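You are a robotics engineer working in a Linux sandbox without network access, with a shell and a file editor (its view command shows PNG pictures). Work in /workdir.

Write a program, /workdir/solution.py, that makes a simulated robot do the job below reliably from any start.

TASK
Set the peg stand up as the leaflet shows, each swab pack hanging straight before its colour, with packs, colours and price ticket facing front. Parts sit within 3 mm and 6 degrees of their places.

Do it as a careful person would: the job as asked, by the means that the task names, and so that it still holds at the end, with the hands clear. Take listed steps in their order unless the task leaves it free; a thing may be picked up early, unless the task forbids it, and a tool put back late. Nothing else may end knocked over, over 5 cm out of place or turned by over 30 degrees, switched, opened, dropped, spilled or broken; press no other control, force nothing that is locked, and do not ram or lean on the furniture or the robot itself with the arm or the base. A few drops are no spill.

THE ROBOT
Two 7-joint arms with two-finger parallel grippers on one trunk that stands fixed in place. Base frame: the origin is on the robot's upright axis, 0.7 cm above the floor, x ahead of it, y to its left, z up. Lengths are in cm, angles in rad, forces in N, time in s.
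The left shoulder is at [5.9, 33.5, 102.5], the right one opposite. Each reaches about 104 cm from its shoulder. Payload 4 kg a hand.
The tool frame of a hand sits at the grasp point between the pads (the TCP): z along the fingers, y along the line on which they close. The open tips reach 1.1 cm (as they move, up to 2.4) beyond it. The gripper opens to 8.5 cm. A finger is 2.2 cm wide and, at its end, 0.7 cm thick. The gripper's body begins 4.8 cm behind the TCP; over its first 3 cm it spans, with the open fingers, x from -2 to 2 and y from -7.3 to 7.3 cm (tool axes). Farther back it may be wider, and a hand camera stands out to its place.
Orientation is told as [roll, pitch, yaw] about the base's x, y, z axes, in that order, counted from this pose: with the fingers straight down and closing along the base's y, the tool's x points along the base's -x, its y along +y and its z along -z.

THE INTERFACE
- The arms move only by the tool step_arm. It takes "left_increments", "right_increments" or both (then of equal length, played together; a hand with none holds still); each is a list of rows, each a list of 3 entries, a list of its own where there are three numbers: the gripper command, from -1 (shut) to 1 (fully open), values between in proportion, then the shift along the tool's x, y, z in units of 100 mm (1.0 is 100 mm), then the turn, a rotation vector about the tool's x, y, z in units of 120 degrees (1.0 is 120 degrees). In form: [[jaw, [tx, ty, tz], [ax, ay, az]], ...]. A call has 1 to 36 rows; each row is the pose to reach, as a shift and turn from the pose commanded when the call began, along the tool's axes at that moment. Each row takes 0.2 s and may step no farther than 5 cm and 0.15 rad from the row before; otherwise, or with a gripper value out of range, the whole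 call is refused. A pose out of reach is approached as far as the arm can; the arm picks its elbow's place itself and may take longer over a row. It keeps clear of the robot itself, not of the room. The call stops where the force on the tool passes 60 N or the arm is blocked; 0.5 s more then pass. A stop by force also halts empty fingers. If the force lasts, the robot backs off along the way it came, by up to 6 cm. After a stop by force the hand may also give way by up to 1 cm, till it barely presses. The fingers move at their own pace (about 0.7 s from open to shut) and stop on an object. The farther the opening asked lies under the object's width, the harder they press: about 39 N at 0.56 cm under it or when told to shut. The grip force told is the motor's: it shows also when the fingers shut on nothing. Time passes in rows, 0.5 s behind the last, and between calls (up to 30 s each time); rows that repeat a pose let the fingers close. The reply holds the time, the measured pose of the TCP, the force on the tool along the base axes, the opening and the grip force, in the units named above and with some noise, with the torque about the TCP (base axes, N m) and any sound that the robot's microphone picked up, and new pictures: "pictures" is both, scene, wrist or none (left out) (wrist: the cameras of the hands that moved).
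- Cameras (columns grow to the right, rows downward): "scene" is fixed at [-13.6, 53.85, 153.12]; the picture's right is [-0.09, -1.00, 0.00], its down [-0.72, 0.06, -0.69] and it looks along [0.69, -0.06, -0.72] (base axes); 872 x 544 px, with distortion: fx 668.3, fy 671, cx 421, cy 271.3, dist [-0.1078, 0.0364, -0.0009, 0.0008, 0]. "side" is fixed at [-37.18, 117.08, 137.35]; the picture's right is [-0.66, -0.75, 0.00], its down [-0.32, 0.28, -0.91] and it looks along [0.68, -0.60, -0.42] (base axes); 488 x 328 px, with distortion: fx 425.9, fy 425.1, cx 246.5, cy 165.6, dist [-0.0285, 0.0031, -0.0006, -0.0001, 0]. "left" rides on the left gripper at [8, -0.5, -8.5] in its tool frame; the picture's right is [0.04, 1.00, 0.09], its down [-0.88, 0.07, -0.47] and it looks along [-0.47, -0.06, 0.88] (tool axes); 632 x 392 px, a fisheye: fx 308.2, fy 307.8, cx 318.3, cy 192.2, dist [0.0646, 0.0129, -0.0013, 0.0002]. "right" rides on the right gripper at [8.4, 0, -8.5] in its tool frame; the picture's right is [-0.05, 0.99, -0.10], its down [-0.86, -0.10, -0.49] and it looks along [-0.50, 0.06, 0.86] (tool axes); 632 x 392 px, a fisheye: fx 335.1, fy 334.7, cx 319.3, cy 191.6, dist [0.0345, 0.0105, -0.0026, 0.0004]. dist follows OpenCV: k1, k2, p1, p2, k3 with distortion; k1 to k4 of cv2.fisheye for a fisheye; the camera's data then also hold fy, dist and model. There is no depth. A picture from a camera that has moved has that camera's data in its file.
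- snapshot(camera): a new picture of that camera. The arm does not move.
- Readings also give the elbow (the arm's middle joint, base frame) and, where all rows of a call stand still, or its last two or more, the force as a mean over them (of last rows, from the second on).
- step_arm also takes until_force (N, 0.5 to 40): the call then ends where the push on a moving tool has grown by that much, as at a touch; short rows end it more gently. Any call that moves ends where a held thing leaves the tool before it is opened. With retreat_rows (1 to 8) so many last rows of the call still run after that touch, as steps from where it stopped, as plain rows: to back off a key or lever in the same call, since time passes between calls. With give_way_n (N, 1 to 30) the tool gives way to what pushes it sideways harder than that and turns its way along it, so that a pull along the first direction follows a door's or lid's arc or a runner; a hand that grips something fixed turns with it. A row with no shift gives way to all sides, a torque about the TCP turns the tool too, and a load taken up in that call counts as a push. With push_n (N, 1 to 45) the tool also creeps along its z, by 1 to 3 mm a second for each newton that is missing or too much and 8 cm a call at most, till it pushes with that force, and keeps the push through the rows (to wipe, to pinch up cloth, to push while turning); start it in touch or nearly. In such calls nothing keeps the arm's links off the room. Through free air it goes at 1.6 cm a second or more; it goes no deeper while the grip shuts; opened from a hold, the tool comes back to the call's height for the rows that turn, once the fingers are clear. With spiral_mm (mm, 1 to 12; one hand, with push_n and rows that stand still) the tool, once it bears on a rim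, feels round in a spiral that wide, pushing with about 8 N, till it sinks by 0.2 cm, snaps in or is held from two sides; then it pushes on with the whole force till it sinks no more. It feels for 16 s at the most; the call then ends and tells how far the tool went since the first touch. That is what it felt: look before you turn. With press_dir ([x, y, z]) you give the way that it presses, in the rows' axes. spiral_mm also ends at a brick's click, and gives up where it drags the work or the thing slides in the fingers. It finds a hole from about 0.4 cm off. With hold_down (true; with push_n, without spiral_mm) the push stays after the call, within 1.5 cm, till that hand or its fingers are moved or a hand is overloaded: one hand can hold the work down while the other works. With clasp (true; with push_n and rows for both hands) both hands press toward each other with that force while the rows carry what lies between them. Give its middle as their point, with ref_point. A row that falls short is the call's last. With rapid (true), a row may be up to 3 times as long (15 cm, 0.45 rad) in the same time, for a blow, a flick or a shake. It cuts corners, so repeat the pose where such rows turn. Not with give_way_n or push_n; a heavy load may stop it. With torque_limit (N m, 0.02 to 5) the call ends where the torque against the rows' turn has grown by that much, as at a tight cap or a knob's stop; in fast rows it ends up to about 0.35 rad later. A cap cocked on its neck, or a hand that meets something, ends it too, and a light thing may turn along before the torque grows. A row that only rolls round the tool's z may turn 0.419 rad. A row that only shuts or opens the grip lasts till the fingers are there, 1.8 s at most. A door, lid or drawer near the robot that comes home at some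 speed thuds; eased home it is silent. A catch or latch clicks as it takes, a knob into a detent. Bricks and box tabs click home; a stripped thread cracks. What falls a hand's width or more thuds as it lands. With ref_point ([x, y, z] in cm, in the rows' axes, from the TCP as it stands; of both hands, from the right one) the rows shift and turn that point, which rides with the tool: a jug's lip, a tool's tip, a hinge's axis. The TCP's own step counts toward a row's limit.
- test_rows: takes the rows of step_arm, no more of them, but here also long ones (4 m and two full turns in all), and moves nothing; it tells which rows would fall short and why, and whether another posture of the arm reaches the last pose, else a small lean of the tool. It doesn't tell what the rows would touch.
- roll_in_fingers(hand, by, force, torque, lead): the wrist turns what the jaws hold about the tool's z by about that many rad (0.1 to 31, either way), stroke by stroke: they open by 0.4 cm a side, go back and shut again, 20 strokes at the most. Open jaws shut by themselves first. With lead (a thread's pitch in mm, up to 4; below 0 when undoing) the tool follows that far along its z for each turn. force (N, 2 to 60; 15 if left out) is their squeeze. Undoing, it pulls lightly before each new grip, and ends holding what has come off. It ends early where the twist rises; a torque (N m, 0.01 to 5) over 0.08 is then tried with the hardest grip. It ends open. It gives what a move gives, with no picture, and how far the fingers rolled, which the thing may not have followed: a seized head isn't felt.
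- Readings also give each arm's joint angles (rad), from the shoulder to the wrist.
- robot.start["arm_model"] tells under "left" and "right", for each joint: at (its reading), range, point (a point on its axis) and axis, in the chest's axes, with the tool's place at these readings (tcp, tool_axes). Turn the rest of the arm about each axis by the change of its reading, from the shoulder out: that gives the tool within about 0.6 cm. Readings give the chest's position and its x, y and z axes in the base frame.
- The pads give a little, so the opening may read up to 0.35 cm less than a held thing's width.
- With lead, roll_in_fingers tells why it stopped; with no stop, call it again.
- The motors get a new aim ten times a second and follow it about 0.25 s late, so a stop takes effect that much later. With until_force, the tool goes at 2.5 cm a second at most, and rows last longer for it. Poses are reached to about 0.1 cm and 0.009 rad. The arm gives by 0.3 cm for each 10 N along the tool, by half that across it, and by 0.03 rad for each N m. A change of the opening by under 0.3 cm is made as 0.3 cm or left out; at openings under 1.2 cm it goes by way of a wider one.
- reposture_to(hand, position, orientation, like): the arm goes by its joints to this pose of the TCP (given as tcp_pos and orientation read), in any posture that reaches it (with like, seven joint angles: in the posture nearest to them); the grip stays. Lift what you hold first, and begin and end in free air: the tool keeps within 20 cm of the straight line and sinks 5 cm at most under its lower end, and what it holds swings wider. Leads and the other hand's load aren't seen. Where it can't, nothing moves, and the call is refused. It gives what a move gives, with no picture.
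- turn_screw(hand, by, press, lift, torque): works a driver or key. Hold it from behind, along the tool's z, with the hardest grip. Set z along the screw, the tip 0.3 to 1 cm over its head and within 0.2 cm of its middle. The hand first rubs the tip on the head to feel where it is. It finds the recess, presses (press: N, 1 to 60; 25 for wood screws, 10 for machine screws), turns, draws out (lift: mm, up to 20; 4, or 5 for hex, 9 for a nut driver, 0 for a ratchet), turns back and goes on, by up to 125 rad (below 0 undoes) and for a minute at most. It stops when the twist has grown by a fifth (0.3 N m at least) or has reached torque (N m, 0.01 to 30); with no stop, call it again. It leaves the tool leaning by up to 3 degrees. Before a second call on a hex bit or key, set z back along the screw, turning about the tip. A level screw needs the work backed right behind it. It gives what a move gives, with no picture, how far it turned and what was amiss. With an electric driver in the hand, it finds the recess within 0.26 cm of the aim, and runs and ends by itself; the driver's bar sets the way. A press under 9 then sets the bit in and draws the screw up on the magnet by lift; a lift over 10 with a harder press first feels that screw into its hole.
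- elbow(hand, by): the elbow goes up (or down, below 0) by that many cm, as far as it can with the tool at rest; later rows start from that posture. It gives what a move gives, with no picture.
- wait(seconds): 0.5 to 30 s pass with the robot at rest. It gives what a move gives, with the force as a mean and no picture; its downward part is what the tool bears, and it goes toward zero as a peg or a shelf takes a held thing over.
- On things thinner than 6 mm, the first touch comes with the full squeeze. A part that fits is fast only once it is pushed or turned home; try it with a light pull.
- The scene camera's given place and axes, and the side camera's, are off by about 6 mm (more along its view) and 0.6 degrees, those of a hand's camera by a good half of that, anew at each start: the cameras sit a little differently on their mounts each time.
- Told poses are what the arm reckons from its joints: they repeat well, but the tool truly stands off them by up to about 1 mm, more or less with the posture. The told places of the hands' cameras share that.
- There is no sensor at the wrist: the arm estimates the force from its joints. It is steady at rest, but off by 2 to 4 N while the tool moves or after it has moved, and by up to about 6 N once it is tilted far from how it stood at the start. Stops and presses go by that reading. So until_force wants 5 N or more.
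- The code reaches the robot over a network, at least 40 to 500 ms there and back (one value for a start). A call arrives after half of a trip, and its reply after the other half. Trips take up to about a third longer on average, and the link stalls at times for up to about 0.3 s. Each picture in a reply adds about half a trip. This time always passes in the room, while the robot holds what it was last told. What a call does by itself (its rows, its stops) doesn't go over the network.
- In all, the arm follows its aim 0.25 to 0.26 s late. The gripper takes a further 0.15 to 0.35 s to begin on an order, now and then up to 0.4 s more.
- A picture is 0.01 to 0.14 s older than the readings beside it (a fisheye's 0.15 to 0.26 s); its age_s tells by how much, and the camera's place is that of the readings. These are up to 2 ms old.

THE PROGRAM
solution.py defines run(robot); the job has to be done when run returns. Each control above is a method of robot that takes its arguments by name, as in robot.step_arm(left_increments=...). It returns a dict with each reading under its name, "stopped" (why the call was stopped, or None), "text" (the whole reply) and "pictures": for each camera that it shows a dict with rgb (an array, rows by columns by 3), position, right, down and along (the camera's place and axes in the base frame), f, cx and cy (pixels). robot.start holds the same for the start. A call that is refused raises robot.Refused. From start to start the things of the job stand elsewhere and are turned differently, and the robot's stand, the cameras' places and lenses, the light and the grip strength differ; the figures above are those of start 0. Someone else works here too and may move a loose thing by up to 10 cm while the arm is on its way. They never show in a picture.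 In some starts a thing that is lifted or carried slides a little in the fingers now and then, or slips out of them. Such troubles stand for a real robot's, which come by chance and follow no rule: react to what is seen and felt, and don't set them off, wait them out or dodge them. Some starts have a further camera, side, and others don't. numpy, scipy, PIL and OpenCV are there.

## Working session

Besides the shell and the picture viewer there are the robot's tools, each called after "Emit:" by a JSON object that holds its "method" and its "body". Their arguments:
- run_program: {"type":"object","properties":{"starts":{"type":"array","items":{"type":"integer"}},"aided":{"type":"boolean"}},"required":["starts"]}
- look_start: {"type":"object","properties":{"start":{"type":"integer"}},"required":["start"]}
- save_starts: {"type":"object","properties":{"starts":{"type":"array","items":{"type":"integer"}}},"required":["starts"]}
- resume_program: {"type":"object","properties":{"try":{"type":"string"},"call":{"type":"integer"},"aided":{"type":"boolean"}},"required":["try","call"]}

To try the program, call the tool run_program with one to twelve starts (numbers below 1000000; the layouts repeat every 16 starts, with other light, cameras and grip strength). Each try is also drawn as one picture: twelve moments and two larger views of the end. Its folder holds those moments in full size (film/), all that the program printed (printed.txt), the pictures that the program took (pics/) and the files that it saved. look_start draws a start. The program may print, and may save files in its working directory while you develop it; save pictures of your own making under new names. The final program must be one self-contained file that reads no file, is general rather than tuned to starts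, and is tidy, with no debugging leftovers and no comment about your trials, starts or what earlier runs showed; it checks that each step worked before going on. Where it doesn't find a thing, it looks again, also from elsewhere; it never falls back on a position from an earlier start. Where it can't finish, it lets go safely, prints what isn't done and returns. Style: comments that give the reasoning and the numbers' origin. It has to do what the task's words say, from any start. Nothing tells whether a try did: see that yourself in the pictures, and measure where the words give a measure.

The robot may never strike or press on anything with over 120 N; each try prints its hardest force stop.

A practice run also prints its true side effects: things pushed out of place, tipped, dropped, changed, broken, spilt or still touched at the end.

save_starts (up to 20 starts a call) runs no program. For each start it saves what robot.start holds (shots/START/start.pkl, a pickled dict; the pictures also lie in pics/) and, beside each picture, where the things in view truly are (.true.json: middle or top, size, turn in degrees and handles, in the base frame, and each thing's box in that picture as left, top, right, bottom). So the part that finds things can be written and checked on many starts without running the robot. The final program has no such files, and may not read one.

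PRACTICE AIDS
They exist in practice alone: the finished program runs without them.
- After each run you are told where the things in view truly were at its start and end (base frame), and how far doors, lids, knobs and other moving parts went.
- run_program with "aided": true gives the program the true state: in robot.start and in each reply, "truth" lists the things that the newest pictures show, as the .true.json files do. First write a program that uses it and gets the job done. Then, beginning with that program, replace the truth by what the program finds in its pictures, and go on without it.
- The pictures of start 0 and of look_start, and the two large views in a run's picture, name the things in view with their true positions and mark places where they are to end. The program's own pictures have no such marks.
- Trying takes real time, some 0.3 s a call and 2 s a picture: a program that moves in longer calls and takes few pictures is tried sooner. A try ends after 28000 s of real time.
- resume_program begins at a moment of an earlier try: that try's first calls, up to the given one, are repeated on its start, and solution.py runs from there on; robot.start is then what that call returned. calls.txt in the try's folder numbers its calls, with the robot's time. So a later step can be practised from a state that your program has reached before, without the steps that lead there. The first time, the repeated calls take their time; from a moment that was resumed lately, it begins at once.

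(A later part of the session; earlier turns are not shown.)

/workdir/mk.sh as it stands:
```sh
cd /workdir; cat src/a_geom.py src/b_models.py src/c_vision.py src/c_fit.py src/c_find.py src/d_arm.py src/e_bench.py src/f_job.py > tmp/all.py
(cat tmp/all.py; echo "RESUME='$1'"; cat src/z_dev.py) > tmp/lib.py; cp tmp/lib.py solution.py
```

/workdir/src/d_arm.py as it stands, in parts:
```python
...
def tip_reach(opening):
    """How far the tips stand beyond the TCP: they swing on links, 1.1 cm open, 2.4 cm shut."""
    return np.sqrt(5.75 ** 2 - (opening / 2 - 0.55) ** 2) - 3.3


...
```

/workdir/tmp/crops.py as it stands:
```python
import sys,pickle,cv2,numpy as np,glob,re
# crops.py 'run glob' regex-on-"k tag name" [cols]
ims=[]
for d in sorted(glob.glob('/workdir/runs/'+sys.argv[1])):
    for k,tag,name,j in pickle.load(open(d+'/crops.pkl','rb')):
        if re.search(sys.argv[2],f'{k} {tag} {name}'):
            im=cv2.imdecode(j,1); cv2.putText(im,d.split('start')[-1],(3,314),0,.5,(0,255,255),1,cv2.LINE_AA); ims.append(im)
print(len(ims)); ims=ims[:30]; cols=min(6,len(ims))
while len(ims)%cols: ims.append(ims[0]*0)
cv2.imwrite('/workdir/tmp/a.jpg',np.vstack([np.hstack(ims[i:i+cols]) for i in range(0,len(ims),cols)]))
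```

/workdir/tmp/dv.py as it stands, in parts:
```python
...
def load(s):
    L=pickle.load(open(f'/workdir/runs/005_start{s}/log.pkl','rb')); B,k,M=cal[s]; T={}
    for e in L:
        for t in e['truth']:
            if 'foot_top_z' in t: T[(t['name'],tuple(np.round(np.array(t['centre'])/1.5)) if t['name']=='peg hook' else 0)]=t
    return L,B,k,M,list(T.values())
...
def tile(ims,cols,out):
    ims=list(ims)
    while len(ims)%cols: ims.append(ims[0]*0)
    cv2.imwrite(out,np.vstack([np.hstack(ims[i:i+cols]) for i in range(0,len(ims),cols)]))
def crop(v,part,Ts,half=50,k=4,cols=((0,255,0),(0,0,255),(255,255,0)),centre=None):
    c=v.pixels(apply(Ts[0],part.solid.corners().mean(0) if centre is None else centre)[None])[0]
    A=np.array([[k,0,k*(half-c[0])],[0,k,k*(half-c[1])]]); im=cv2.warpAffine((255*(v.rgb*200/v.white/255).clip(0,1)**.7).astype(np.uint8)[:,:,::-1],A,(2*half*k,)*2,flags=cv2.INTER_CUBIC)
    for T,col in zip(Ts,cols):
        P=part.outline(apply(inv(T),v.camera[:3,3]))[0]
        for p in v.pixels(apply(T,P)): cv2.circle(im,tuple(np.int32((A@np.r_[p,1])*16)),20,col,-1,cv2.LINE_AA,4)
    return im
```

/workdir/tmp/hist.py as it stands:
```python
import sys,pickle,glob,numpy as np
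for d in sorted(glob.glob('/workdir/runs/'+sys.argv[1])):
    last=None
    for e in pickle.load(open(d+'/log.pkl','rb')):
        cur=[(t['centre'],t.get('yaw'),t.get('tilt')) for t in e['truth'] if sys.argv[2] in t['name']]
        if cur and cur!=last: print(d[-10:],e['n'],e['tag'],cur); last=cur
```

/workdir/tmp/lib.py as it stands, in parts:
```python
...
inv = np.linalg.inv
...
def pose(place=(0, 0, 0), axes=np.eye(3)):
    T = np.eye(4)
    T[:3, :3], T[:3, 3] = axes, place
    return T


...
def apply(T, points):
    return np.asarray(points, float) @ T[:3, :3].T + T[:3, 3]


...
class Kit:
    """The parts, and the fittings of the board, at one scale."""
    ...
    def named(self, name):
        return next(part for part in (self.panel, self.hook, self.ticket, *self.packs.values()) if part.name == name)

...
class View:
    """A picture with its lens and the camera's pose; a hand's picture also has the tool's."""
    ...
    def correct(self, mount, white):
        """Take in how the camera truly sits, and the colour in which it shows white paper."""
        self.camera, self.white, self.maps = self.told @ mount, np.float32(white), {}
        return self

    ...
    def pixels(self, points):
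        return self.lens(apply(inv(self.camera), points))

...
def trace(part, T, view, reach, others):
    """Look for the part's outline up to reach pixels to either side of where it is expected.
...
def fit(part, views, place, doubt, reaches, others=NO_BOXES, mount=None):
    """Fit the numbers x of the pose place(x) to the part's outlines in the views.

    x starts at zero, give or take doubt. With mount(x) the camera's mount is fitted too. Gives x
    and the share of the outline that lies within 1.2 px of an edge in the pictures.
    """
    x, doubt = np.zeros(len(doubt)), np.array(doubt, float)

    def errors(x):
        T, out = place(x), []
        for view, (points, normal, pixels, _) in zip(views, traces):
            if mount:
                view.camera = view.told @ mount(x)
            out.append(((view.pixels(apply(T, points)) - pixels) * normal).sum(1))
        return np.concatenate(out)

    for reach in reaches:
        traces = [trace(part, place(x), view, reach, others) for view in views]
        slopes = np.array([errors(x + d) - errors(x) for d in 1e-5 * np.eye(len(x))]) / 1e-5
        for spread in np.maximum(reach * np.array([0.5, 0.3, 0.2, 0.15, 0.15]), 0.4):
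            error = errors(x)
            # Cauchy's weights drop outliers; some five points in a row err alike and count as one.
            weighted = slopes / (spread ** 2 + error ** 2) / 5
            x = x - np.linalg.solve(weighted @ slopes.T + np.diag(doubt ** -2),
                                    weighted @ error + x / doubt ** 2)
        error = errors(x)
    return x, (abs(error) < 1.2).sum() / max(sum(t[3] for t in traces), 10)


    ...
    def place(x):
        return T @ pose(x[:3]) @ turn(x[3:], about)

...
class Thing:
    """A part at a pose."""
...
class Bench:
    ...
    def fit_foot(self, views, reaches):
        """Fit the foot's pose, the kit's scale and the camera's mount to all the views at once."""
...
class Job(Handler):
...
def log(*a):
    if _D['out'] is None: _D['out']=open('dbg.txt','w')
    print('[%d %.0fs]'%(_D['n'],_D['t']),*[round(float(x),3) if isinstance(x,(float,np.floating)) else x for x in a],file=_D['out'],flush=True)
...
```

```bash
cd /workdir; grep -v '>>\|CHECKP\|^  \| plan ' runs/012_start9/dbg.txt | sed -n '10,200p' | sed 's/  */ /g' | cut -c1-190
```

```text
[23 46s] foot [-0.04 -0.025 -0.321 0.003 -0.001 -0.269 -0.1 0.518 -0.002 -0.001 -0.005] 0.841 0.945 [46.278 53.488 73.78 ] -40.214
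[23 46s] ===== panel 0
[24 50s] reposture [-0.168 0.478 1.051 1.585 -0.421 1.328 -1.813] [-0.782 0.348 0.1 1.559 -0.036 1.237 -2.197] True
[31 61s] #8 found panel m0.49 [-23.77 9.05 0.07] [-0. -0.1 -0. ] 0.945 [0.49, 0.49, 0.49] ERR [-0. -0.06 0.02] yaw -40/140.0 tilt 0/0
[31 61s] busy panel -0.404 0.134
[31 61s] busy panel 0.389 0.406
[31 61s] chosen 0 0.315 None
[34 66s] #9 hover panel m1.00 [-23.81 9.07 0.07] [ -0.2 0.1 179.8] 0.966 [0.648] 2.0 [-0.019 0.048 0.003] ERR [-0.05 -0.03 0.03] yaw 140/140.0 tilt 0/0
[36 71s] gripped 0.76 0.756 [ 1.1 -1.8 1.1]
[38 73s] #10 load panel m0.99 [-23.83 9.18 3.09] [ 0.2 -0.1 179.6] [0. 0.03 0.01] [-0. -0. 0.1] [0.449] 0.76 ERR [-0.04 -0.08 0.14] yaw 139/139.0 tilt 0/0
[41 81s] #11 load panel m0.98 [0.59 0.44 5.06] [ 0.5 -0.4 0.2] [-0.13 -0. 0.14] [ 0.2 4.1 -0.1] [0.49] 0.76 ERR [ 0.07 -0.05 0.31] yaw -40/-40.0 tilt 1/1
[43 82s] #12 load panel m1.00 [-0.53 3.37 3.63] [0.2 3.7 0.1] [-0.17 0. 0.29] [ 0.2 4.2 -0. ] [0.462] 0.76 ERR [0.05 0.05 0.16] yaw -40/-40.0 tilt 4/4
[43 82s] #13 base foot m1.00 [0.07 0.02 0. ] [-0. 0. 0.] 0.734 ERR [ 0.06 -0.01 0.11] yaw -40/-40.0 tilt 0/0
[45 86s] entered 0 [-0.624 0.094 -0.724] [0.1 4.1 0.2] [ 1.5 -1.8 -1.5]
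[46 90s] upright [ 0.222 0.123 -0.755] [ 0.3 0.3 -0. ] [ 1.4 -2.4 -1.9]
[47 93s] home [-0.062 0.133 -1.722] [ 0.3 0.1 -0.1] [ 2. -1. 1.4]
[48 93s] #14 load panel m1.00 [-0.06 3.44 0.86] [ 0.2 0.5 -0.1] [-0.11 -0.01 0.2 ] [ 0.1 3.8 -0. ] [0.471] 0.76 ERR [ 0.02 -0.02 0.21] yaw -40/-40.0 tilt 1/0
[48 93s] seen [-0.131 0.101 -1.686] [ 0.2 0.5 -0.1] [ 2. -1. 1.4]
[54 106s] busy panel -0.44 0.455
[54 106s] busy panel -0.449 0.455
[54 106s] #15 review panel m1.00 [-0.01 3.2 0.74] [-2.7 -0.1 -0.1] 0.854 [-0.02 0.31 0.16] [-2.7 -0.1 -0.1] front 3.241 ERR [ 0.01 -0.17 0.18] yaw -40/-40.0 tilt 3/3
[54 106s] ('blue', 'green', 'orange')
[54 106s] ===== hook 0
[61 122s] #16 found hook m0.33 [-30.85 -9.27 -0.05] [ -0.9 1.2 -89.3] 0.737 [0.33, 0.18, 0.07] ERR [-0.04 -0.04 0.08] yaw -130/-129.0 tilt 1/0
[61 122s] chosen 8 1.036 None
[64 130s] #17 hover hook m1.00 [-30.83 -9.28 -0.07] [ -0.9 1.2 -89.4] 0.765 [0.613] 2.0 [ 0.008 -0.018 -0.017] ERR [-0.03 -0.04 0.06] yaw -130/-129.0 tilt 1/0
[66 135s] gripped 1.8 1.776 [-0.5 -0.5 1. ]
[68 137s] #18 load hook m0.53 [-30.74 -9.47 2.77] [ -0.3 1.5 -89.3] [-0.12 0.01 0.21] [-0.1 0.8 0. ] [0.564] 1.8 ERR [ 0.14 -0.2 -0.2 ] yaw -130/-130.0 tilt 1/1
[71 143s] #19 load hook m0.70 [-6.76 1.17 21.67] [-2.9 14.2 -0.5] [-0. 0.03 0.1 ] [-0. -1.7 -0. ] [0.415] 1.8 ERR [ 0.07 -0.03 -0.09] yaw -41/-41.0 tilt 15/16
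[73 145s] #20 load hook m0.65 [-6.92 4.08 19.81] [-2.6 17.2 -0.4] [-0.02 0.05 0.15] [-0. -1.1 0. ] [0.398] 1.8 ERR [ 0.12 -0.04 -0.08] yaw -41/-41.0 tilt 17/18
[73 145s] #21 base panel m1.00 [-0.01 3.23 0.74] [-2.8 -0.1 -0.2] 1.0 ERR [ 0.01 -0.11 0.18] yaw -40/-40.0 tilt 3/3
[75 150s] entered 0 [-0.22 -0.004 -0.284] [-0.4 16.7 0.2] [ 0.8 -2.8 -1.8]
[76 153s] upright [ 0.232 -0.035 -0.244] [-0. -0.1 0. ] [-1.4 -0. 0.9]
[77 155s] home [ 0.08 0.032 -1.723] [ 0.1 -0.1 -0.1] [ 1.9 -3.3 5.3]
[78 155s] #22 load hook m0.62 [-6.1 3.99 15.22] [-2.8 -0.2 -0.2] [-0.1 0.03 0.16] [-0. -1.1 -0. ] [0.469] 1.8 ERR [ 0.19 -0.04 -0.19] yaw -40/-40.0 tilt 3/3
[78 155s] seen [ 0.162 0.016 -1.733] [ 0. -0.1 -0.1] [ 1.9 -3.3 5.3]
[84 173s] busy hook -0.476 0.243
[84 173s] busy hook -0.505 0.318
[84 173s] #23 review hook m1.00 [-6.3 4.04 15.38] [-2.2 -0.1 -0.5] 0.721 [-0.04 0.13 -0.07] [ 0.5 0. -0.4] front 2.255 ERR [-0.02 -0.01 -0.06] yaw -41/-40.0 tilt 2/3
[84 173s] ===== hook 0
[90 186s] #24 found hook m0.29 [ -7.11 -11.96 0.01] [-1.7 0.2 76.2] 0.773 [0.29, 0.22, 0.09] ERR [ 0.02 -0.15 0.13] yaw 36/37.0 tilt 2/0
[90 186s] chosen 8 2.246 None
[93 194s] #25 hover hook m1.00 [ -7.13 -11.93 -0. ] [-1.7 0.2 76.2] 0.659 [0.489] 2.0 [ 0.007 0.044 -0.009] ERR [-0.01 -0.11 0.12] yaw 36/37.0 tilt 2/0
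[95 200s] gripped 1.8 1.776 [-1.2 -1.7 1.9]
[97 202s] #26 load hook m0.59 [ -6.97 -11.66 2.86] [-0.7 -1.3 76.4] [-0.2 -0.02 0.21] [-0. -1.9 0. ] [0.41] 1.8 ERR [-0. 0.13 -0.11] yaw 36/36.0 tilt 1/0
[101 214s] #27 load hook m0.80 [-0.73 1.23 21.84] [-2.8 15.5 -0.3] [0.01 0.01 0.02] [-0.1 -3.3 0. ] [0.42] 1.8 ERR [ 0.05 -0.03 -0.04] yaw -41/-41.0 tilt 16/17
[103 215s] #28 load hook m0.58 [-0.68 4.06 19.68] [-2.9 17.4 -0.3] [-0.07 0. 0.09] [-0. -2.6 0. ] [0.422] 1.8 ERR [ 0.06 -0.02 -0.12] yaw -41/-41.0 tilt 18/19
[103 215s] #29 base panel m1.00 [-0. 3.2 0.74] [-3. -0.1 0. ] 0.927 ERR [-0.05 -0.03 0.18] yaw -40/-40.0 tilt 3/3
[105 220s] entered 0 [-0.215 0.032 -0.291] [-0.3 16.7 0. ] [-0.2 -1.9 0.7]
[106 223s] upright [ 0.202 -0.005 -0.391] [0.1 0.1 0. ] [ 0.4 -1.4 -0.8]
[107 226s] home [ 0.093 0.046 -1.637] [ 0.2 -0.1 0.1] [ 1.1 -1.7 8.7]
[108 226s] #30 load hook m0.59 [ 0.11 4.05 15.23] [-2.9 0.4 0.1] [-0.15 0.03 0.18] [-0. -2.1 -0. ] [0.439] 1.8 ERR [ 0.18 -0.02 -0.18] yaw -40/-40.0 tilt 3/3
[108 226s] seen [ 0.149 0.075 -1.74 ] [0.1 0.4 0.1] [ 1.1 -1.7 8.7]
[114 243s] busy hook -0.476 0.293
[114 243s] busy hook -0.505 0.314
[114 243s] #31 review hook m1.00 [ 0. 4.08 15.39] [-2. -0.3 -0.5] 0.689 [ 0.02 0.17 -0.06] [ 0.7 -0.2 -0.5] front 2.429 ERR [-0.04 0.05 -0.06] yaw -41/-40.0 tilt 2/3
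[114 243s] ===== hook 0
[120 254s] #32 found hook m0.36 [ 8.47 -12.84 0. ] [ -0.8 2.1 -78.7] 0.774 [0.36, 0.09, 0.06] ERR [-0.05 -0.05 0.15] yaw -119/-118.0 tilt 2/0
[120 254s] chosen 8 0.89 None
[123 263s] #33 hover hook m1.00 [ 8.5 -12.82 -0.02] [ -0.8 2.1 -78.7] 0.756 [0.6] 2.0 [ 0.032 -0.007 -0.027] ERR [-0.03 -0.03 0.13] yaw -119/-118.0 tilt 2/0
[125 268s] gripped 1.8 1.776 [-0.6 -1.1 -1. ]
[127 270s] #34 load hook m0.61 [ 8.61 -13.04 2.7 ] [ -0.9 2. -78.6] [-0.19 0. 0.29] [-0.1 0.1 0.1] [0.542] 1.8 ERR [ 0. -0.31 -0.26] yaw -119/-119.0 tilt 2/2
[129 274s] #35 load hook m0.78 [ 5.6 1.15 21.73] [-2.9 15.3 -0.2] [-0.1 0.03 0.21] [-0. -1.5 -0. ] [0.488] 1.8 ERR [ 0.14 -0. -0.24] yaw -41/-41.0 tilt 16/16
[131 275s] #36 load hook m0.68 [ 5.56 4.06 19.81] [-2.9 16.2 -0.2] [-0.01 0.02 0.13] [-0. -2. -0.] [0.45] 1.8 ERR [ 0.09 -0. -0.17] yaw -41/-41.0 tilt 16/18
[131 275s] #37 base panel m1.00 [-0.01 3.2 0.74] [-2.9 -0.1 0. ] 0.977 ERR [-0.05 -0.05 0.18] yaw -40/-40.0 tilt 3/3
[133 280s] entered 0 [-0.184 0.008 -0.375] [-0.1 16.7 0.3] [ 1.5 -2.1 0.4]
[134 283s] upright [ 0.253 -0.043 -0.338] [-0.1 -0.1 0. ] [ 1.7 -2.1 0.2]
[135 286s] home [ 0.151 0.025 -1.704] [ 0.2 -0.2 0. ] [ 2.3 -1.3 4. ]
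[136 286s] #38 load hook m0.62 [ 6.46 3.98 15.09] [-2.8 0.4 -0. ] [-0.16 0.02 0.3 ] [-0. -1.3 0. ] [0.469] 1.8 ERR [ 0.3 0. -0.32] yaw -40/-40.0 tilt 3/3
[136 286s] seen [ 0.268 0.035 -1.89 ] [ 0.2 0.5 -0. ] [ 2.3 -1.3 4. ]
[142 304s] busy hook -0.478 0.292
[142 304s] busy hook -0.507 0.28
[142 304s] #39 review hook m1.00 [ 6.22 4.06 15.39] [-2.2 -0. -0.4] 0.678 [ 0.01 0.17 -0.07] [ 0.5 0. -0.3] front 2.31 ERR [ 0.03 0.06 -0.05] yaw -41/-40.0 tilt 2/3
[142 304s] ===== blue pack 0
[148 315s] #40 found blue pack m0.23 [18.03 -7.19 -0.01] [-0.3 0.3 -0.1] 0.729 [0.23, 0.23] ERR [-0.04 -0.08 0.06] yaw -40/-40.0 tilt 0/0
[148 315s] busy blue pack 0.402 0.048
[148 315s] busy blue pack -0.405 0.274
[148 315s] chosen 0 0.783 None
[151 321s] #41 hover blue pack m1.00 [18.07 -7.22 -0.02] [-0.3 0.2 -0. ] 0.647 [0.421] 2.0 [ 0.008 -0.052 -0.009] ERR [ 0. -0.12 0.06] yaw -40/-40.0 tilt 0/0
[153 328s] gripped 4.1 4.156 [-1.7 -2.1 1.8]
[155 330s] #42 load blue pack m0.81 [18.16 -7.31 2.82] [-0.1 0.1 -0.1] [-0.07 0. 0.21] [-0.1 0.3 -0. ] [0.367] 4.1 ERR [ 0.01 -0.16 -0.11] yaw -40/-40.0 tilt 0/0
[157 333s] #43 load blue pack m0.79 [-6.29 -3.8 7.67] [ 4.8 -0. 0.1] [-0.06 0. 0.21] [-0. 0.3 -0. ] [0.368] 4.1 ERR [-0.01 -0.13 -0.13] yaw -40/-40.0 tilt 5/5
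[159 334s] #44 load blue pack m0.80 [-6.32 -1.68 7.56] [ 4.8 -0. 0.2] [-0.11 0.01 0.17] [-0. 0.5 -0. ] [0.364] 4.1 ERR [-0.01 -0.21 -0.15] yaw -40/-40.0 tilt 5/5
[159 334s] #45 base hook m1.00 [-6.25 4.06 15.37] [-2.2 -0.1 -0.8] 0.582 ERR [ 0.02 0.01 -0.06] yaw -41/-40.0 tilt 2/3
[160 338s] thread True [ 0.974 -1.926 -1. ]
[161 338s] #46 load blue pack m0.93 [-6.29 2.03 7.15] [4.5 0. 0.2] [-0.08 0.01 0.12] [ 0. 0.1 -0. ] [0.371] 4.1 ERR [ 0. -0.16 -0.14] yaw -40/-40.0 tilt 5/5
[162 340s] lowered [ 1.902 -1.011 0.3 ]
[168 355s] busy blue pack -0.334 0.302
[168 355s] busy blue pack -0.35 0.394
[168 355s] #47 review blue pack m1.00 [-6.32 2.3 6.81] [6.1 0.7 0.4] 0.555 [ 0.07 0.1 -0.01] [1.1 0.7 0.3] front 2.685 ERR [-0.03 0.04 0.08] yaw -40/-40.0 tilt 6/5
[168 355s] ===== green pack 0
[169 361s] reposture [-0.354 0.358 -0.66 1.824 0.637 0.599 -0.703] [ 0.301 0.283 0.2 1.845 0.039 0.501 -0.179] True
[176 370s] #48 found green pack m0.31 [29. 0.03 -0.04] [0.3 0. 0.1] 0.882 [0.31, 0.31] ERR [-0.12 -0.02 0.02] yaw -40/-40.0 tilt 0/0
[176 370s] busy green pack -0.395 0.379
[176 370s] busy green pack 0.422 0.029
[176 370s] chosen 0 1.885 None
[179 375s] #49 hover green pack m1.00 [29.03 0.03 -0.06] [ 0.3 -0. 0.1] 0.588 [0.472] 2.0 [ 0.025 -0.019 -0.012] ERR [-0.08 -0.02 0.01] yaw -40/-40.0 tilt 0/0
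[181 381s] gripped 4.1 4.156 [-0.6 -0.2 -0.1]
[183 383s] #50 load green pack m0.76 [29.06 -0.07 2.89] [-0.1 -0.1 0.4] [-0.14 -0.02 0.09] [ 0.2 -0.5 0. ] [0.365] 4.1 ERR [ 0. -0.16 -0.14] yaw -40/-40.0 tilt 0/0
[186 390s] #51 load green pack m0.67 [ 0.04 -3.93 7. ] [ 2.5 -0.3 0. ] [-0.17 -0. 0.48] [ 0.2 -3.2 0.1] [0.393] 4.1 ERR [-0.03 -0.15 -0.16] yaw -40/-40.0 tilt 2/3
[188 392s] #52 load green pack m0.80 [ 0.04 -1.66 7.42] [ 5.2 -0.3 -0. ] [-0.16 0. 0.42] [ 0. -3.2 0. ] [0.367] 4.1 ERR [-0.06 -0.12 -0.19] yaw -40/-40.0 tilt 5/5
[188 392s] #53 base hook m1.00 [-0.03 4.06 15.39] [-2. -0.3 0.3] 0.29 ERR [0.02 0.74 0.04] yaw -40/-40.0 tilt 2/0
[189 396s] thread True [ 1.303 -1.386 -2.3 ]
[190 396s] #54 load green pack m0.55 [0.07 2.04 7.02] [ 4.9 -0.4 -0. ] [-0.19 -0.02 0.4 ] [-0. -3.5 0. ] [0.375] 4.1 ERR [-0.07 -0.22 -0.19] yaw -40/-40.0 tilt 5/5
[191 398s] lowered [ 2.437 1.144 -2.6 ]
[197 413s] busy green pack -0.362 0.288
[197 413s] busy green pack -0.387 0.352
[197 413s] #55 review green pack m1.00 [0.03 2.01 6.54] [ 3.9 -0.8 -0.2] 0.782 [-0.01 -0.05 -0.25] [-1.1 -0.8 -0.2] front 2.527 ERR [-0. -0.17 -0.05] yaw -40/-41.0 tilt 4/5
[197 413s] ===== orange pack 0
[205 426s] #56 found orange pack m0.25 [18.09 7.13 0.03] [ 0. -0. -0.] 0.893 [0.25, 0.25] ERR [ 0.01 -0.06 0.1 ] yaw -40/-40.0 tilt 0/0
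[205 426s] busy orange pack -0.421 0.355
[205 426s] busy orange pack 0.412 0.034
[205 426s] chosen 0 1.51 None
[209 433s] #57 hover orange pack m1.00 [18.1 7.1 0.02] [ 0. -0. -0.] 0.529 [0.357] 2.0 [-0.009 -0.029 -0.013] ERR [ 0.02 -0.09 0.08] yaw -40/-40.0 tilt 0/0
[211 439s] gripped 4.1 4.156 [ 1.1 -1.6 1. ]
[213 441s] #58 load orange pack m0.80 [18.15 7.05 2.79] [-0.1 -0.3 0.2] [-0.11 -0. 0.24] [ 0.2 -0.4 0. ] [0.304] 4.1 ERR [-0.03 -0.19 -0.14] yaw -40/-40.0 tilt 0/0
[216 446s] #59 load orange pack m0.79 [ 6.2 -3.72 7.6 ] [ 5.3 -0.3 0.5] [-0.1 -0. 0.23] [ 0.2 -0.2 0. ] [0.326] 4.1 ERR [-0.04 -0.18 -0.21] yaw -40/-40.0 tilt 5/5
[218 448s] #60 load orange pack m0.83 [ 6.2 -1.62 7.45] [ 5.3 -0.3 0.5] [-0.16 0.02 0.2 ] [ 0.1 -0.1 0. ] [0.302] 4.1 ERR [ 0. -0.15 -0.17] yaw -40/-40.0 tilt 5/5
[218 448s] #61 base hook m1.00 [ 6.21 4.07 15.39] [-2.2 -0. -0.2] 0.194 ERR [-0.06 0.79 0.05] yaw -40/-40.0 tilt 2/0
[219 452s] thread True [ 0.605 -0.405 -1. ]
[220 452s] #62 load orange pack m0.53 [6.28 2.11 7.11] [ 5.1 -0.5 0.5] [-0.11 0.04 0.22] [ 0. -0.3 -0. ] [0.259] 4.1 ERR [-0.03 -0.15 -0.2 ] yaw -40/-40.0 tilt 5/5
[221 453s] lowered [ 0.517 -0.611 -0.9 ]
[227 468s] busy orange pack -0.351 0.257
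[227 468s] busy orange pack -0.383 0.364
[227 468s] #63 review orange pack m1.00 [6.26 2.08 6.61] [ 4.4 -0.3 -0.7] 0.836 [ 0.03 -0.01 -0.2 ] [-0.6 -0.3 -0.7] front 2.445 ERR [-0.05 -0.12 0.11] yaw -41/-41.0 tilt 4/5
[227 468s] ===== ticket 0
[234 480s] #64 found ticket m0.73 [-23.77 1.88 -0.06] [ 0.1 -0.1 -0. ] 0.978 [0.73, 0.73] ERR [ 0.03 -0.14 0.01] yaw -40/140.0 tilt 0/0
[234 480s] busy ticket -0.455 0.115
[234 480s] busy ticket 0.415 0.15
[234 480s] chosen 4 3.467 None
[238 490s] #65 hover ticket m1.00 [-23.78 1.97 -0.06] [ 0.1 0.2 -180. ] 1.0 [0.748] 2.0 [ 0.049 0.071 -0.004] ERR [ 0.02 -0.05 0.01] yaw 140/140.0 tilt 0/0
[240 495s] gripped 0.29 0.283 [ 0.1 -0.1 -0.7]
[242 497s] #66 load ticket m0.95 [-23.73 1.84 2.85] [ 2.1 0.6 -179.8] [-0.04 -0.04 -0.1 ] [0.2 1. 0.1] [0.633] 0.29 ERR [-0.02 0.03 -0.08] yaw 140/140.0 tilt 1/0
[246 512s] #67 load ticket m0.84 [-0.31 -7.45 5.28] [ 0.4 4.4 -0.1] [-0.03 0.04 -0.12] [-0.1 1.1 0. ] [0.641] 0.29 ERR [-0.05 -0.04 -0.16] yaw -40/-40.0 tilt 4/3
[248 514s] #68 load ticket m0.87 [-0.47 -4.68 3.49] [-0.3 3.9 0.4] [ 0.03 -0.04 0.1 ] [0.2 0.8 0. ] [0.594] 0.29 ERR [-0.24 -0.02 -0.24] yaw -40/-40.0 tilt 4/3
[248 514s] #69 base foot m1.00 [ 0.08 -0.03 -0. ] [ 0. -0. 0.] 0.958 ERR [ 0.07 -0.06 0.11] yaw -40/-40.0 tilt 0/0
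[250 517s] entered 0 [-0.349 -0.017 -0.46 ] [0.3 4. 0.4] [-0.7 -2.1 0.6]
[251 520s] upright [-0.226 0.019 -0.393] [0.2 0.7 0.5] [-6.9 -3.6 5.1]
[252 521s] home [-0.238 0.048 -0.465] [0.3 0.6 0.6] [ 1. -1.4 -0.6]
[253 521s] #70 load ticket m0.90 [-0.11 -4.53 2.07] [0.4 0.6 0.5] [ 0.03 -0. 0.04] [ 0.1 0.8 -0. ] [0.596] 0.29 ERR [-0.14 -0.02 -0.26] yaw -40/-40.0 tilt 1/0
[253 521s] seen [-0.186 0.088 -0.437] [0.4 0.6 0.5] [ 1. -1.4 -0.6]
[256 524s] #71 load ticket m0.83 [-0.33 -4.56 3.7 ] [0.1 5.3 0.1] [-0.06 0.01 0.02] [0.2 1.5 0.1] [0.594] 0.29 ERR [-0.15 -0.12 -0.24] yaw -40/-40.0 tilt 5/4
[256 524s] #72 base foot m1.00 [ 0.13 -0.02 -0. ] [ 0. -0. 0.1] 0.917 ERR [ 0.05 -0.11 0.11] yaw -40/-40.0 tilt 0/0
[258 527s] entered 0.06 [-0.492 0.097 -0.461] [ 0.1 4.8 -0.1] [ 1.7 -1.2 -0.8]
[259 529s] upright [ 0.181 0.108 -0.378] [0.1 0.7 0. ] [-0.5 -1.5 3.7]
[260 531s] home [ 0.08 0.111 -0.341] [0.1 0.4 0.1] [ 0.6 -1.6 1.3]
[261 531s] #73 load ticket m0.90 [ 0.16 -4.45 2.21] [0.2 0.1 0.1] [ 0.07 -0.01 0.03] [ 0.1 1.1 -0. ] [0.599] 0.29 ERR [-0.19 -0.05 -0.23] yaw -40/-40.0 tilt 0/0
[261 531s] seen [ 0.022 0.109 -0.254] [0.2 0.1 0.1] [ 0.6 -1.6 1.3]
[264 534s] #74 load ticket m0.80 [-0.4 -4.6 3.56] [-0.1 4.4 0.1] [ 0.04 -0.04 0.1 ] [0.2 1.4 0. ] [0.598] 0.29 ERR [-0.31 -0.08 -0.28] yaw -40/-40.0 tilt 4/4
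[264 534s] #75 base foot m1.00 [ 0.13 -0.04 -0. ] [ 0. -0. 0.1] 0.917 ERR [ 0.05 -0.12 0.11] yaw -40/-40.0 tilt 0/0
[266 537s] entered -0.06 [-0.552 -0.075 -0.517] [-0.1 4.5 0.1] [ 0.9 -0.1 -1.6]
[267 539s] upright [-0.283 -0.056 -0.653] [-0.1 0.3 0. ] [-2.9 -0.2 -0.7]
[268 541s] home [-0.266 -0.073 -1.663] [-0.1 0.2 -0.1] [ 0.7 -1.9 4. ]
[269 541s] #76 load ticket m0.88 [ 0.02 -4.57 0.91] [ 0.1 0.7 -0.1] [-0.03 0.01 -0.07] [ 0.1 1.9 -0. ] [0.594] 0.29 ERR [-0.15 -0.03 -0.22] yaw -40/-40.0 tilt 1/0
[269 541s] seen [-0.119 -0.014 -1.615] [ 0.1 0.7 -0.2] [ 0.7 -1.9 4. ]
[276 561s] busy ticket -0.446 0.175
[276 561s] busy ticket -0.455 0.166
[276 561s] #77 review ticket m1.00 [ 0.12 -4.6 1.22] [ 0.6 0.1 -0.1] 1.0 [ 0.12 -0.09 -0.01] [ 0.6 0.1 -0.1] front 1.281 ERR [-0.07 -0.09 0.09] yaw -40/-40.0 tilt 1/0
```

View /workdir/runs/012_start9/film.png

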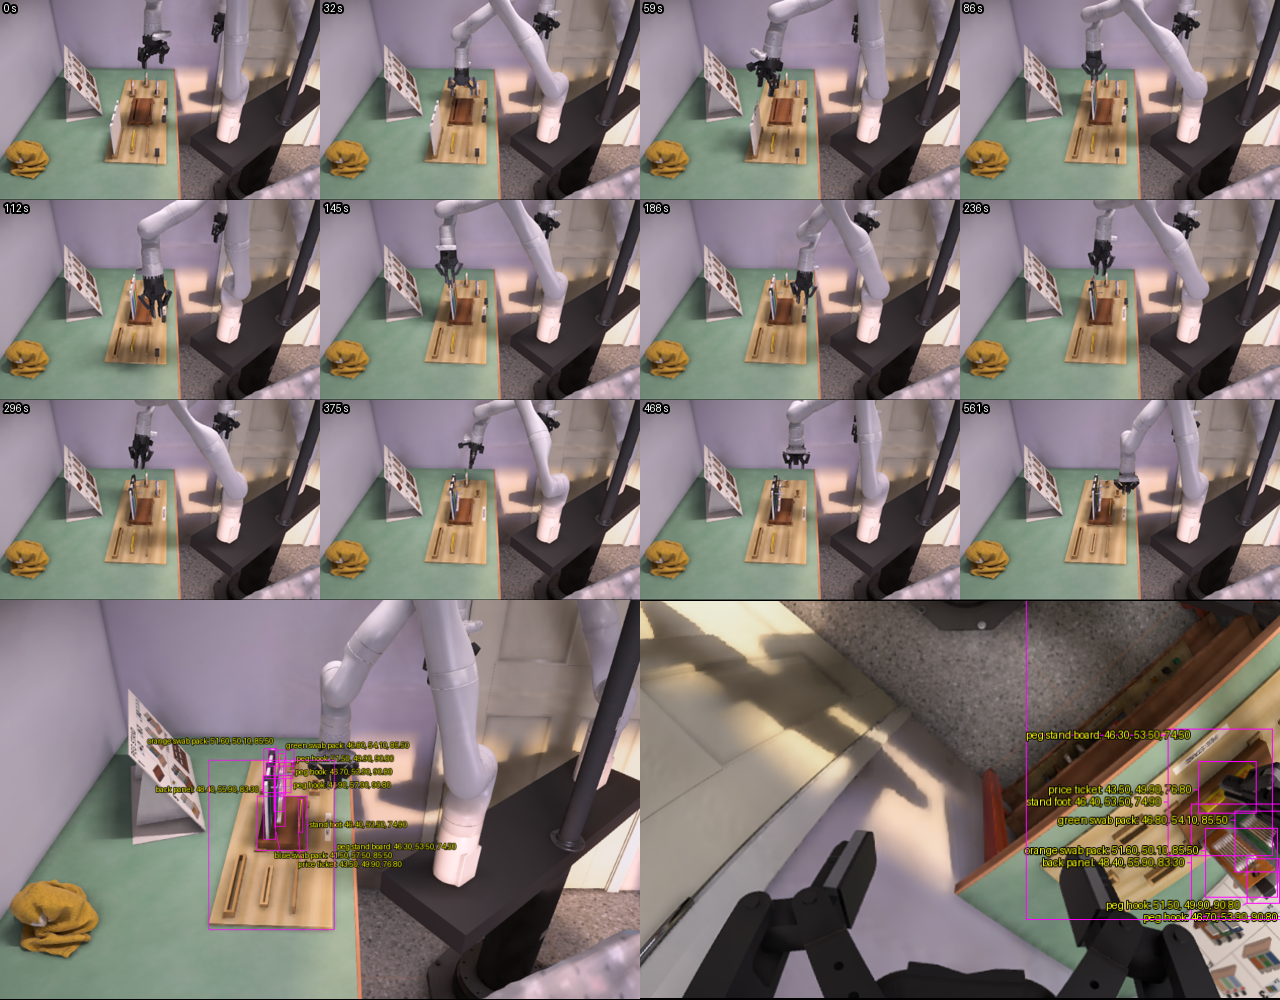

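```bash
cd /workdir && cat >> tmp/dv.py <<'E'
def runlog(name,cp='end'):
    d='/workdir/runs/'+name; st,arm,k,loose,built,ld,n=pickle.load(open(d+'/cp_%s.pkl'%cp,'rb')); L=pickle.load(open(d+'/log.pkl','rb'))
    for e in L: e['v']=View(e['pic'],e['tool'],e['w']).correct(st['mount'],st['white'])
    st.update(k=k,loose=loose,built=built); return st,L
def show(v): return (255*(v.rgb*200/v.white/255).clip(0,1)**.7).astype(np.uint8)[:,:,::-1].copy()
E
cat > tmp/t13.py <<'E'
from dv import *
ims=[]
for r in ('012_start9','012_start0','008_start5'):
    st,L=runlog(r); print(st['mount'][:3,3])
    e=L[7]; v=e['v']; z=tip_reach(e['w'])
    for s in (-1,1):
        P=np.array([(x,s*e['w']/2+s*y,z-d) for x in (-1.1,1.1) for y,d in ((0,0),(.7,0),(0,3.75))]); px=v.pixels(apply(v.tool,P)); c=px[[0,3]].mean(0)+(0,25); k=4; half=60
        A=np.array([[k,0,k*(half-c[0])],[0,k,k*(half-c[1])]]); im=cv2.warpAffine(show(v),A,(2*half*k,)*2,flags=cv2.INTER_CUBIC)
        for p in px: cv2.circle(im,tuple(np.int32((A@np.r_[p,1])*16).tolist()),32,(0,255,0),-1,cv2.LINE_AA,4)
        ims.append(im)
st,L=runlog('012_start9'); K=Kit(st['k'])
T=st['board']@pose((-23.77,1.88,0))
for e in L:
    if e['n'] in (229,230,234): ims.append(crop(e['v'],K.ticket,[T],120,2))
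tile(ims[:8],4,'/workdir/tmp/a.jpg')
E
cd tmp; python3 t13.py; python3 hist.py 012_start9 panel | tail -5
```

```text
[-0.27 -0.1   0.52]
[-0.33 -0.11  0.83]
[-0.25  0.02 -0.24]
012_start9 190 check_load/hang/install/run [([48.4, 56.0, 83.3], -40.0, 0)]
012_start9 218 check_load/sight/hang/install [([48.4, 56.1, 83.3], -40.0, 0)]
012_start9 225 tour/look_at/review/install [([48.4, 56.0, 83.3], -40.0, 0)]
012_start9 253 check_load/seat/install/run [([48.4, 56.0, 83.3], -40.0, 1)]
012_start9 261 check_load/seat/install/run [([48.4, 55.9, 83.3], -40.0, 1)]
```

View /workdir/tmp/a.jpg

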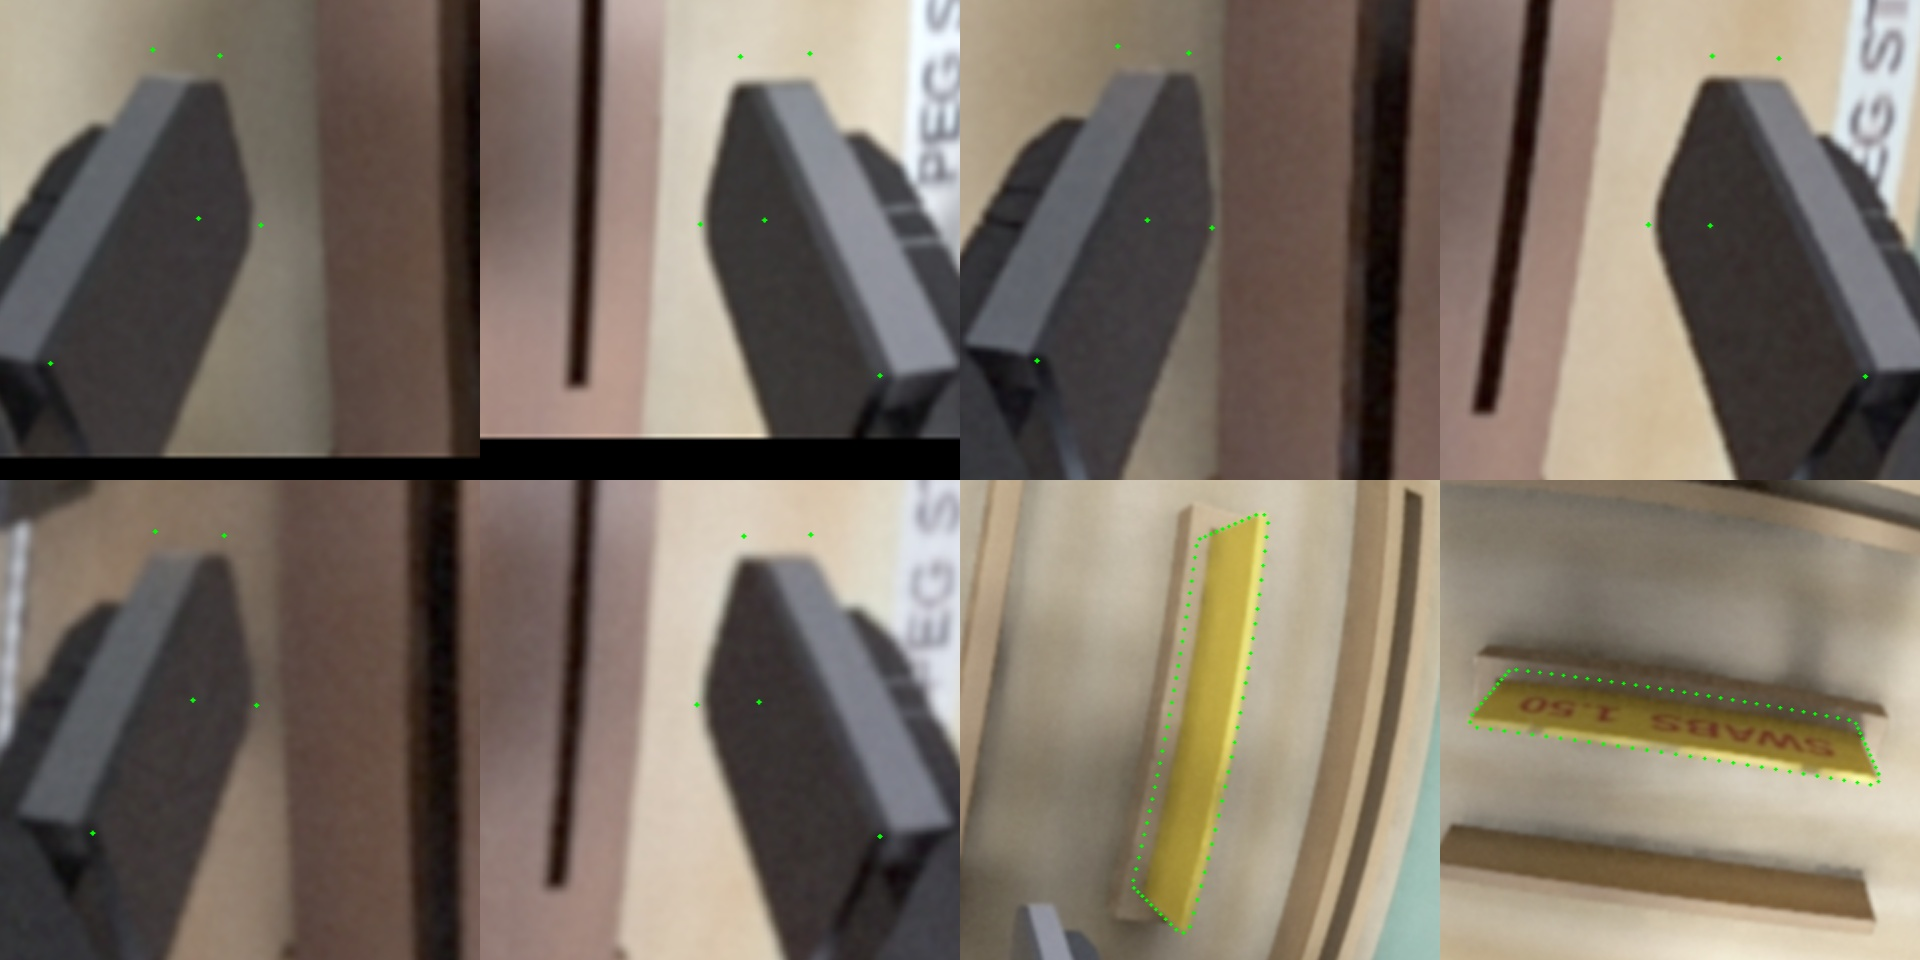

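```bash
cd /workdir && python3 tmp/crops.py '012_start9' '^(41|42|44|45|46|47|53|54|55|63|65|66|68|70|76|77|34|35|38) '
```

```text
23
```

View /workdir/tmp/a.jpg

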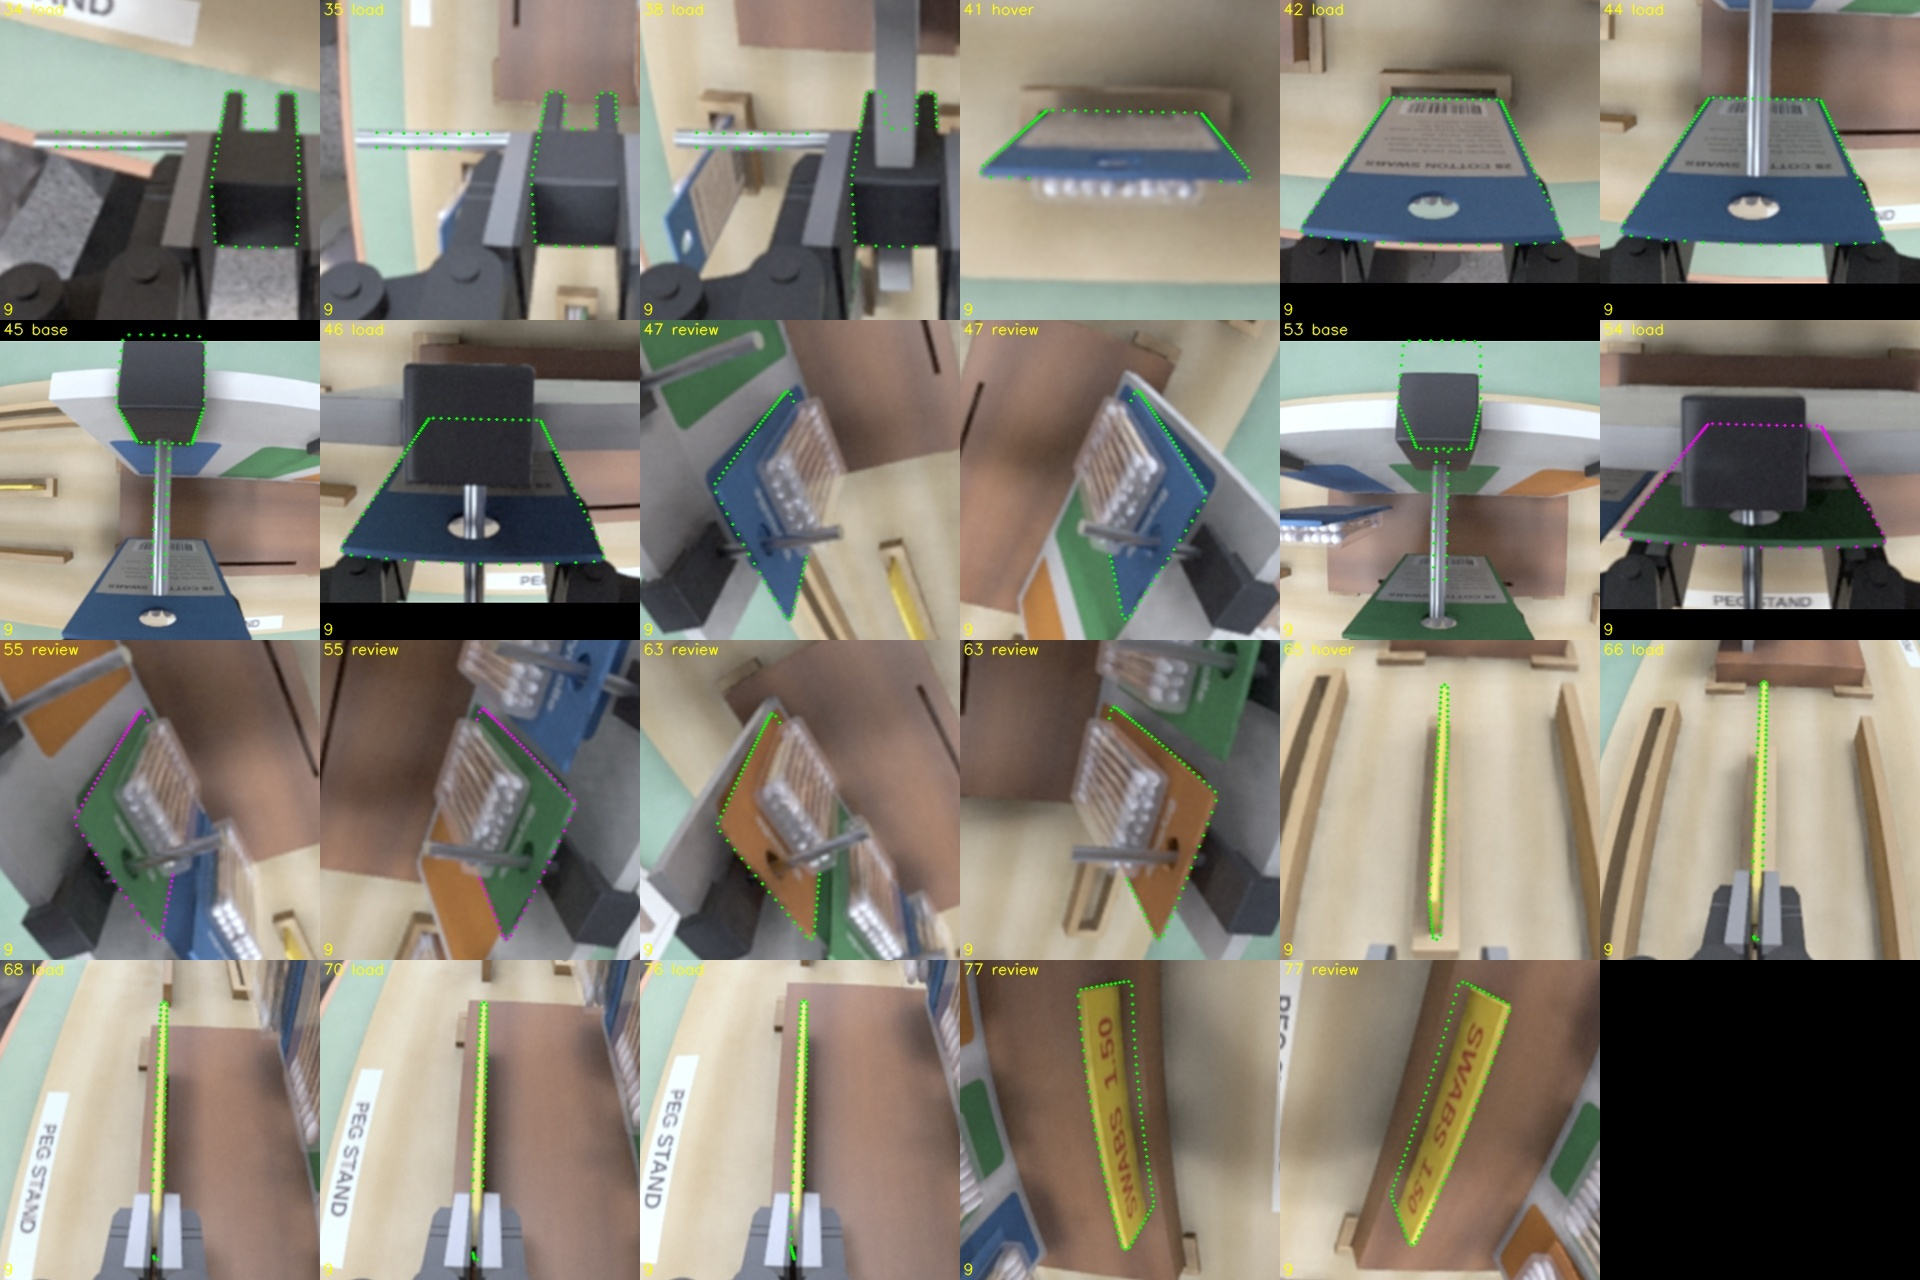

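```bash
cd /workdir && python3 - <<'E'
s=open('src/c_fit.py').read()
s=s.replace("""    x, doubt = np.zeros(len(doubt)), np.array(doubt, float)

    def errors(x):
        T, out = place(x), []""","""    # A last, hidden number tells by how many pixels blur and bevels widen or narrow the part.
    x, doubt = np.zeros(len(doubt) + 1), np.r_[doubt, 0.5]

    def errors(x):
        T, out = place(x[:-1]), []""")
s=s.replace("view.told @ mount(x)","view.told @ mount(x[:-1])").replace("return np.concatenate(out)","return np.concatenate(out) + x[-1]").replace("trace(part, place(x), view","trace(part, place(x[:-1]), view")
s=s.replace("    return x, (abs(error)","    fit.bias = x[-1]  #dev\n    return x[:-1], (abs(error)")
open('src/c_fit.py','w').write(s)
E
sh mk.sh; cat > tmp/t14.py <<'E'
from dv import *
import lib
lib.log=lambda *a:None
st,L=runlog('012_start9'); B=st['board']
for e in L:
    if e['n']>140: 
        h=[apply(inv(B),t['centre'])[1] for t in e['truth'] if 'hook' in t['name']]; f=[apply(inv(B),t['centre'])[:2] for t in e['truth'] if 'foot' in t['name']]
        if h: print(e['n'],np.round(np.mean(h),2),end='; ')
print()
for r,kt in (('012_start9',.953),('012_start0',.995),('008_start5',.932)):
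    st,L=runlog(r,'board'); J=Job.__new__(Job); J.board=st['board']; J.kit=Kit(st['k']); J.loose=[Thing(J.kit.named(t[0]),t[1]) for t in st['loose']]
    V=[e['v'] for e in L[:11]]; sh=J.fit_foot(V,(14,9,6,4,3,2,2)); t=[t for t in L[8]['truth'] if 'foot' in t['name']][0]
    print(r,'k %.4f->%.4f true %.3f'%(st['k'],J.kit.scale,kt),t['size'],st['mount'][:3,3],J.mount[:3,3],'bias %.2f'%fit.bias,apply(J.board,(0,0,1.3*kt))-t['centre'],sh)
E
cd tmp; python3 t14.py
```

```text
142 1.76; 144 1.76; 146 1.76; 148 1.76; 151 1.76; 155 1.76; 157 1.76; 159 1.76; 161 1.76; 166 1.66; 168 1.66; 172 1.66; 174 1.66; 176 1.66; 179 1.66; 183 1.0; 186 1.0; 188 1.0; 190 0.9; 195 0.88; 197 0.88; 200 0.88; 202 0.88; 205 0.88; 209 0.88; 213 0.88; 216 0.88; 218 0.92; 220 0.95; 225 0.86; 227 0.86; 230 0.86; 232 0.86; 234 0.86; 238 0.86; 242 0.83; 246 0.83; 248 0.83; 253 0.73; 256 0.73; 261 0.66; 264 0.64; 269 0.59; 274 0.59; 276 0.59; 
012_start9 k 0.9445->0.9456 true 0.953 [21.0, 11.4, 2.5] [-0.27 -0.1   0.52] [-0.27 -0.1   0.51] bias -0.08 [-0.02 -0.01  0.12] 0.8450292397660819
012_start0 k 0.9862->0.9871 true 0.995 [21.9, 11.9, 2.6] [-0.33 -0.11  0.83] [-0.33 -0.11  0.81] bias -0.07 [ 0.06  0.02 -0.03] 0.851145038167939
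008_start5 k 0.9247->0.9289 true 0.932 [20.5, 11.2, 2.4] [-0.25  0.02 -0.24] [-0.25  0.   -0.27] bias -0.34 [ 0.1   0.13 -0.04] 0.8431654676258993
```

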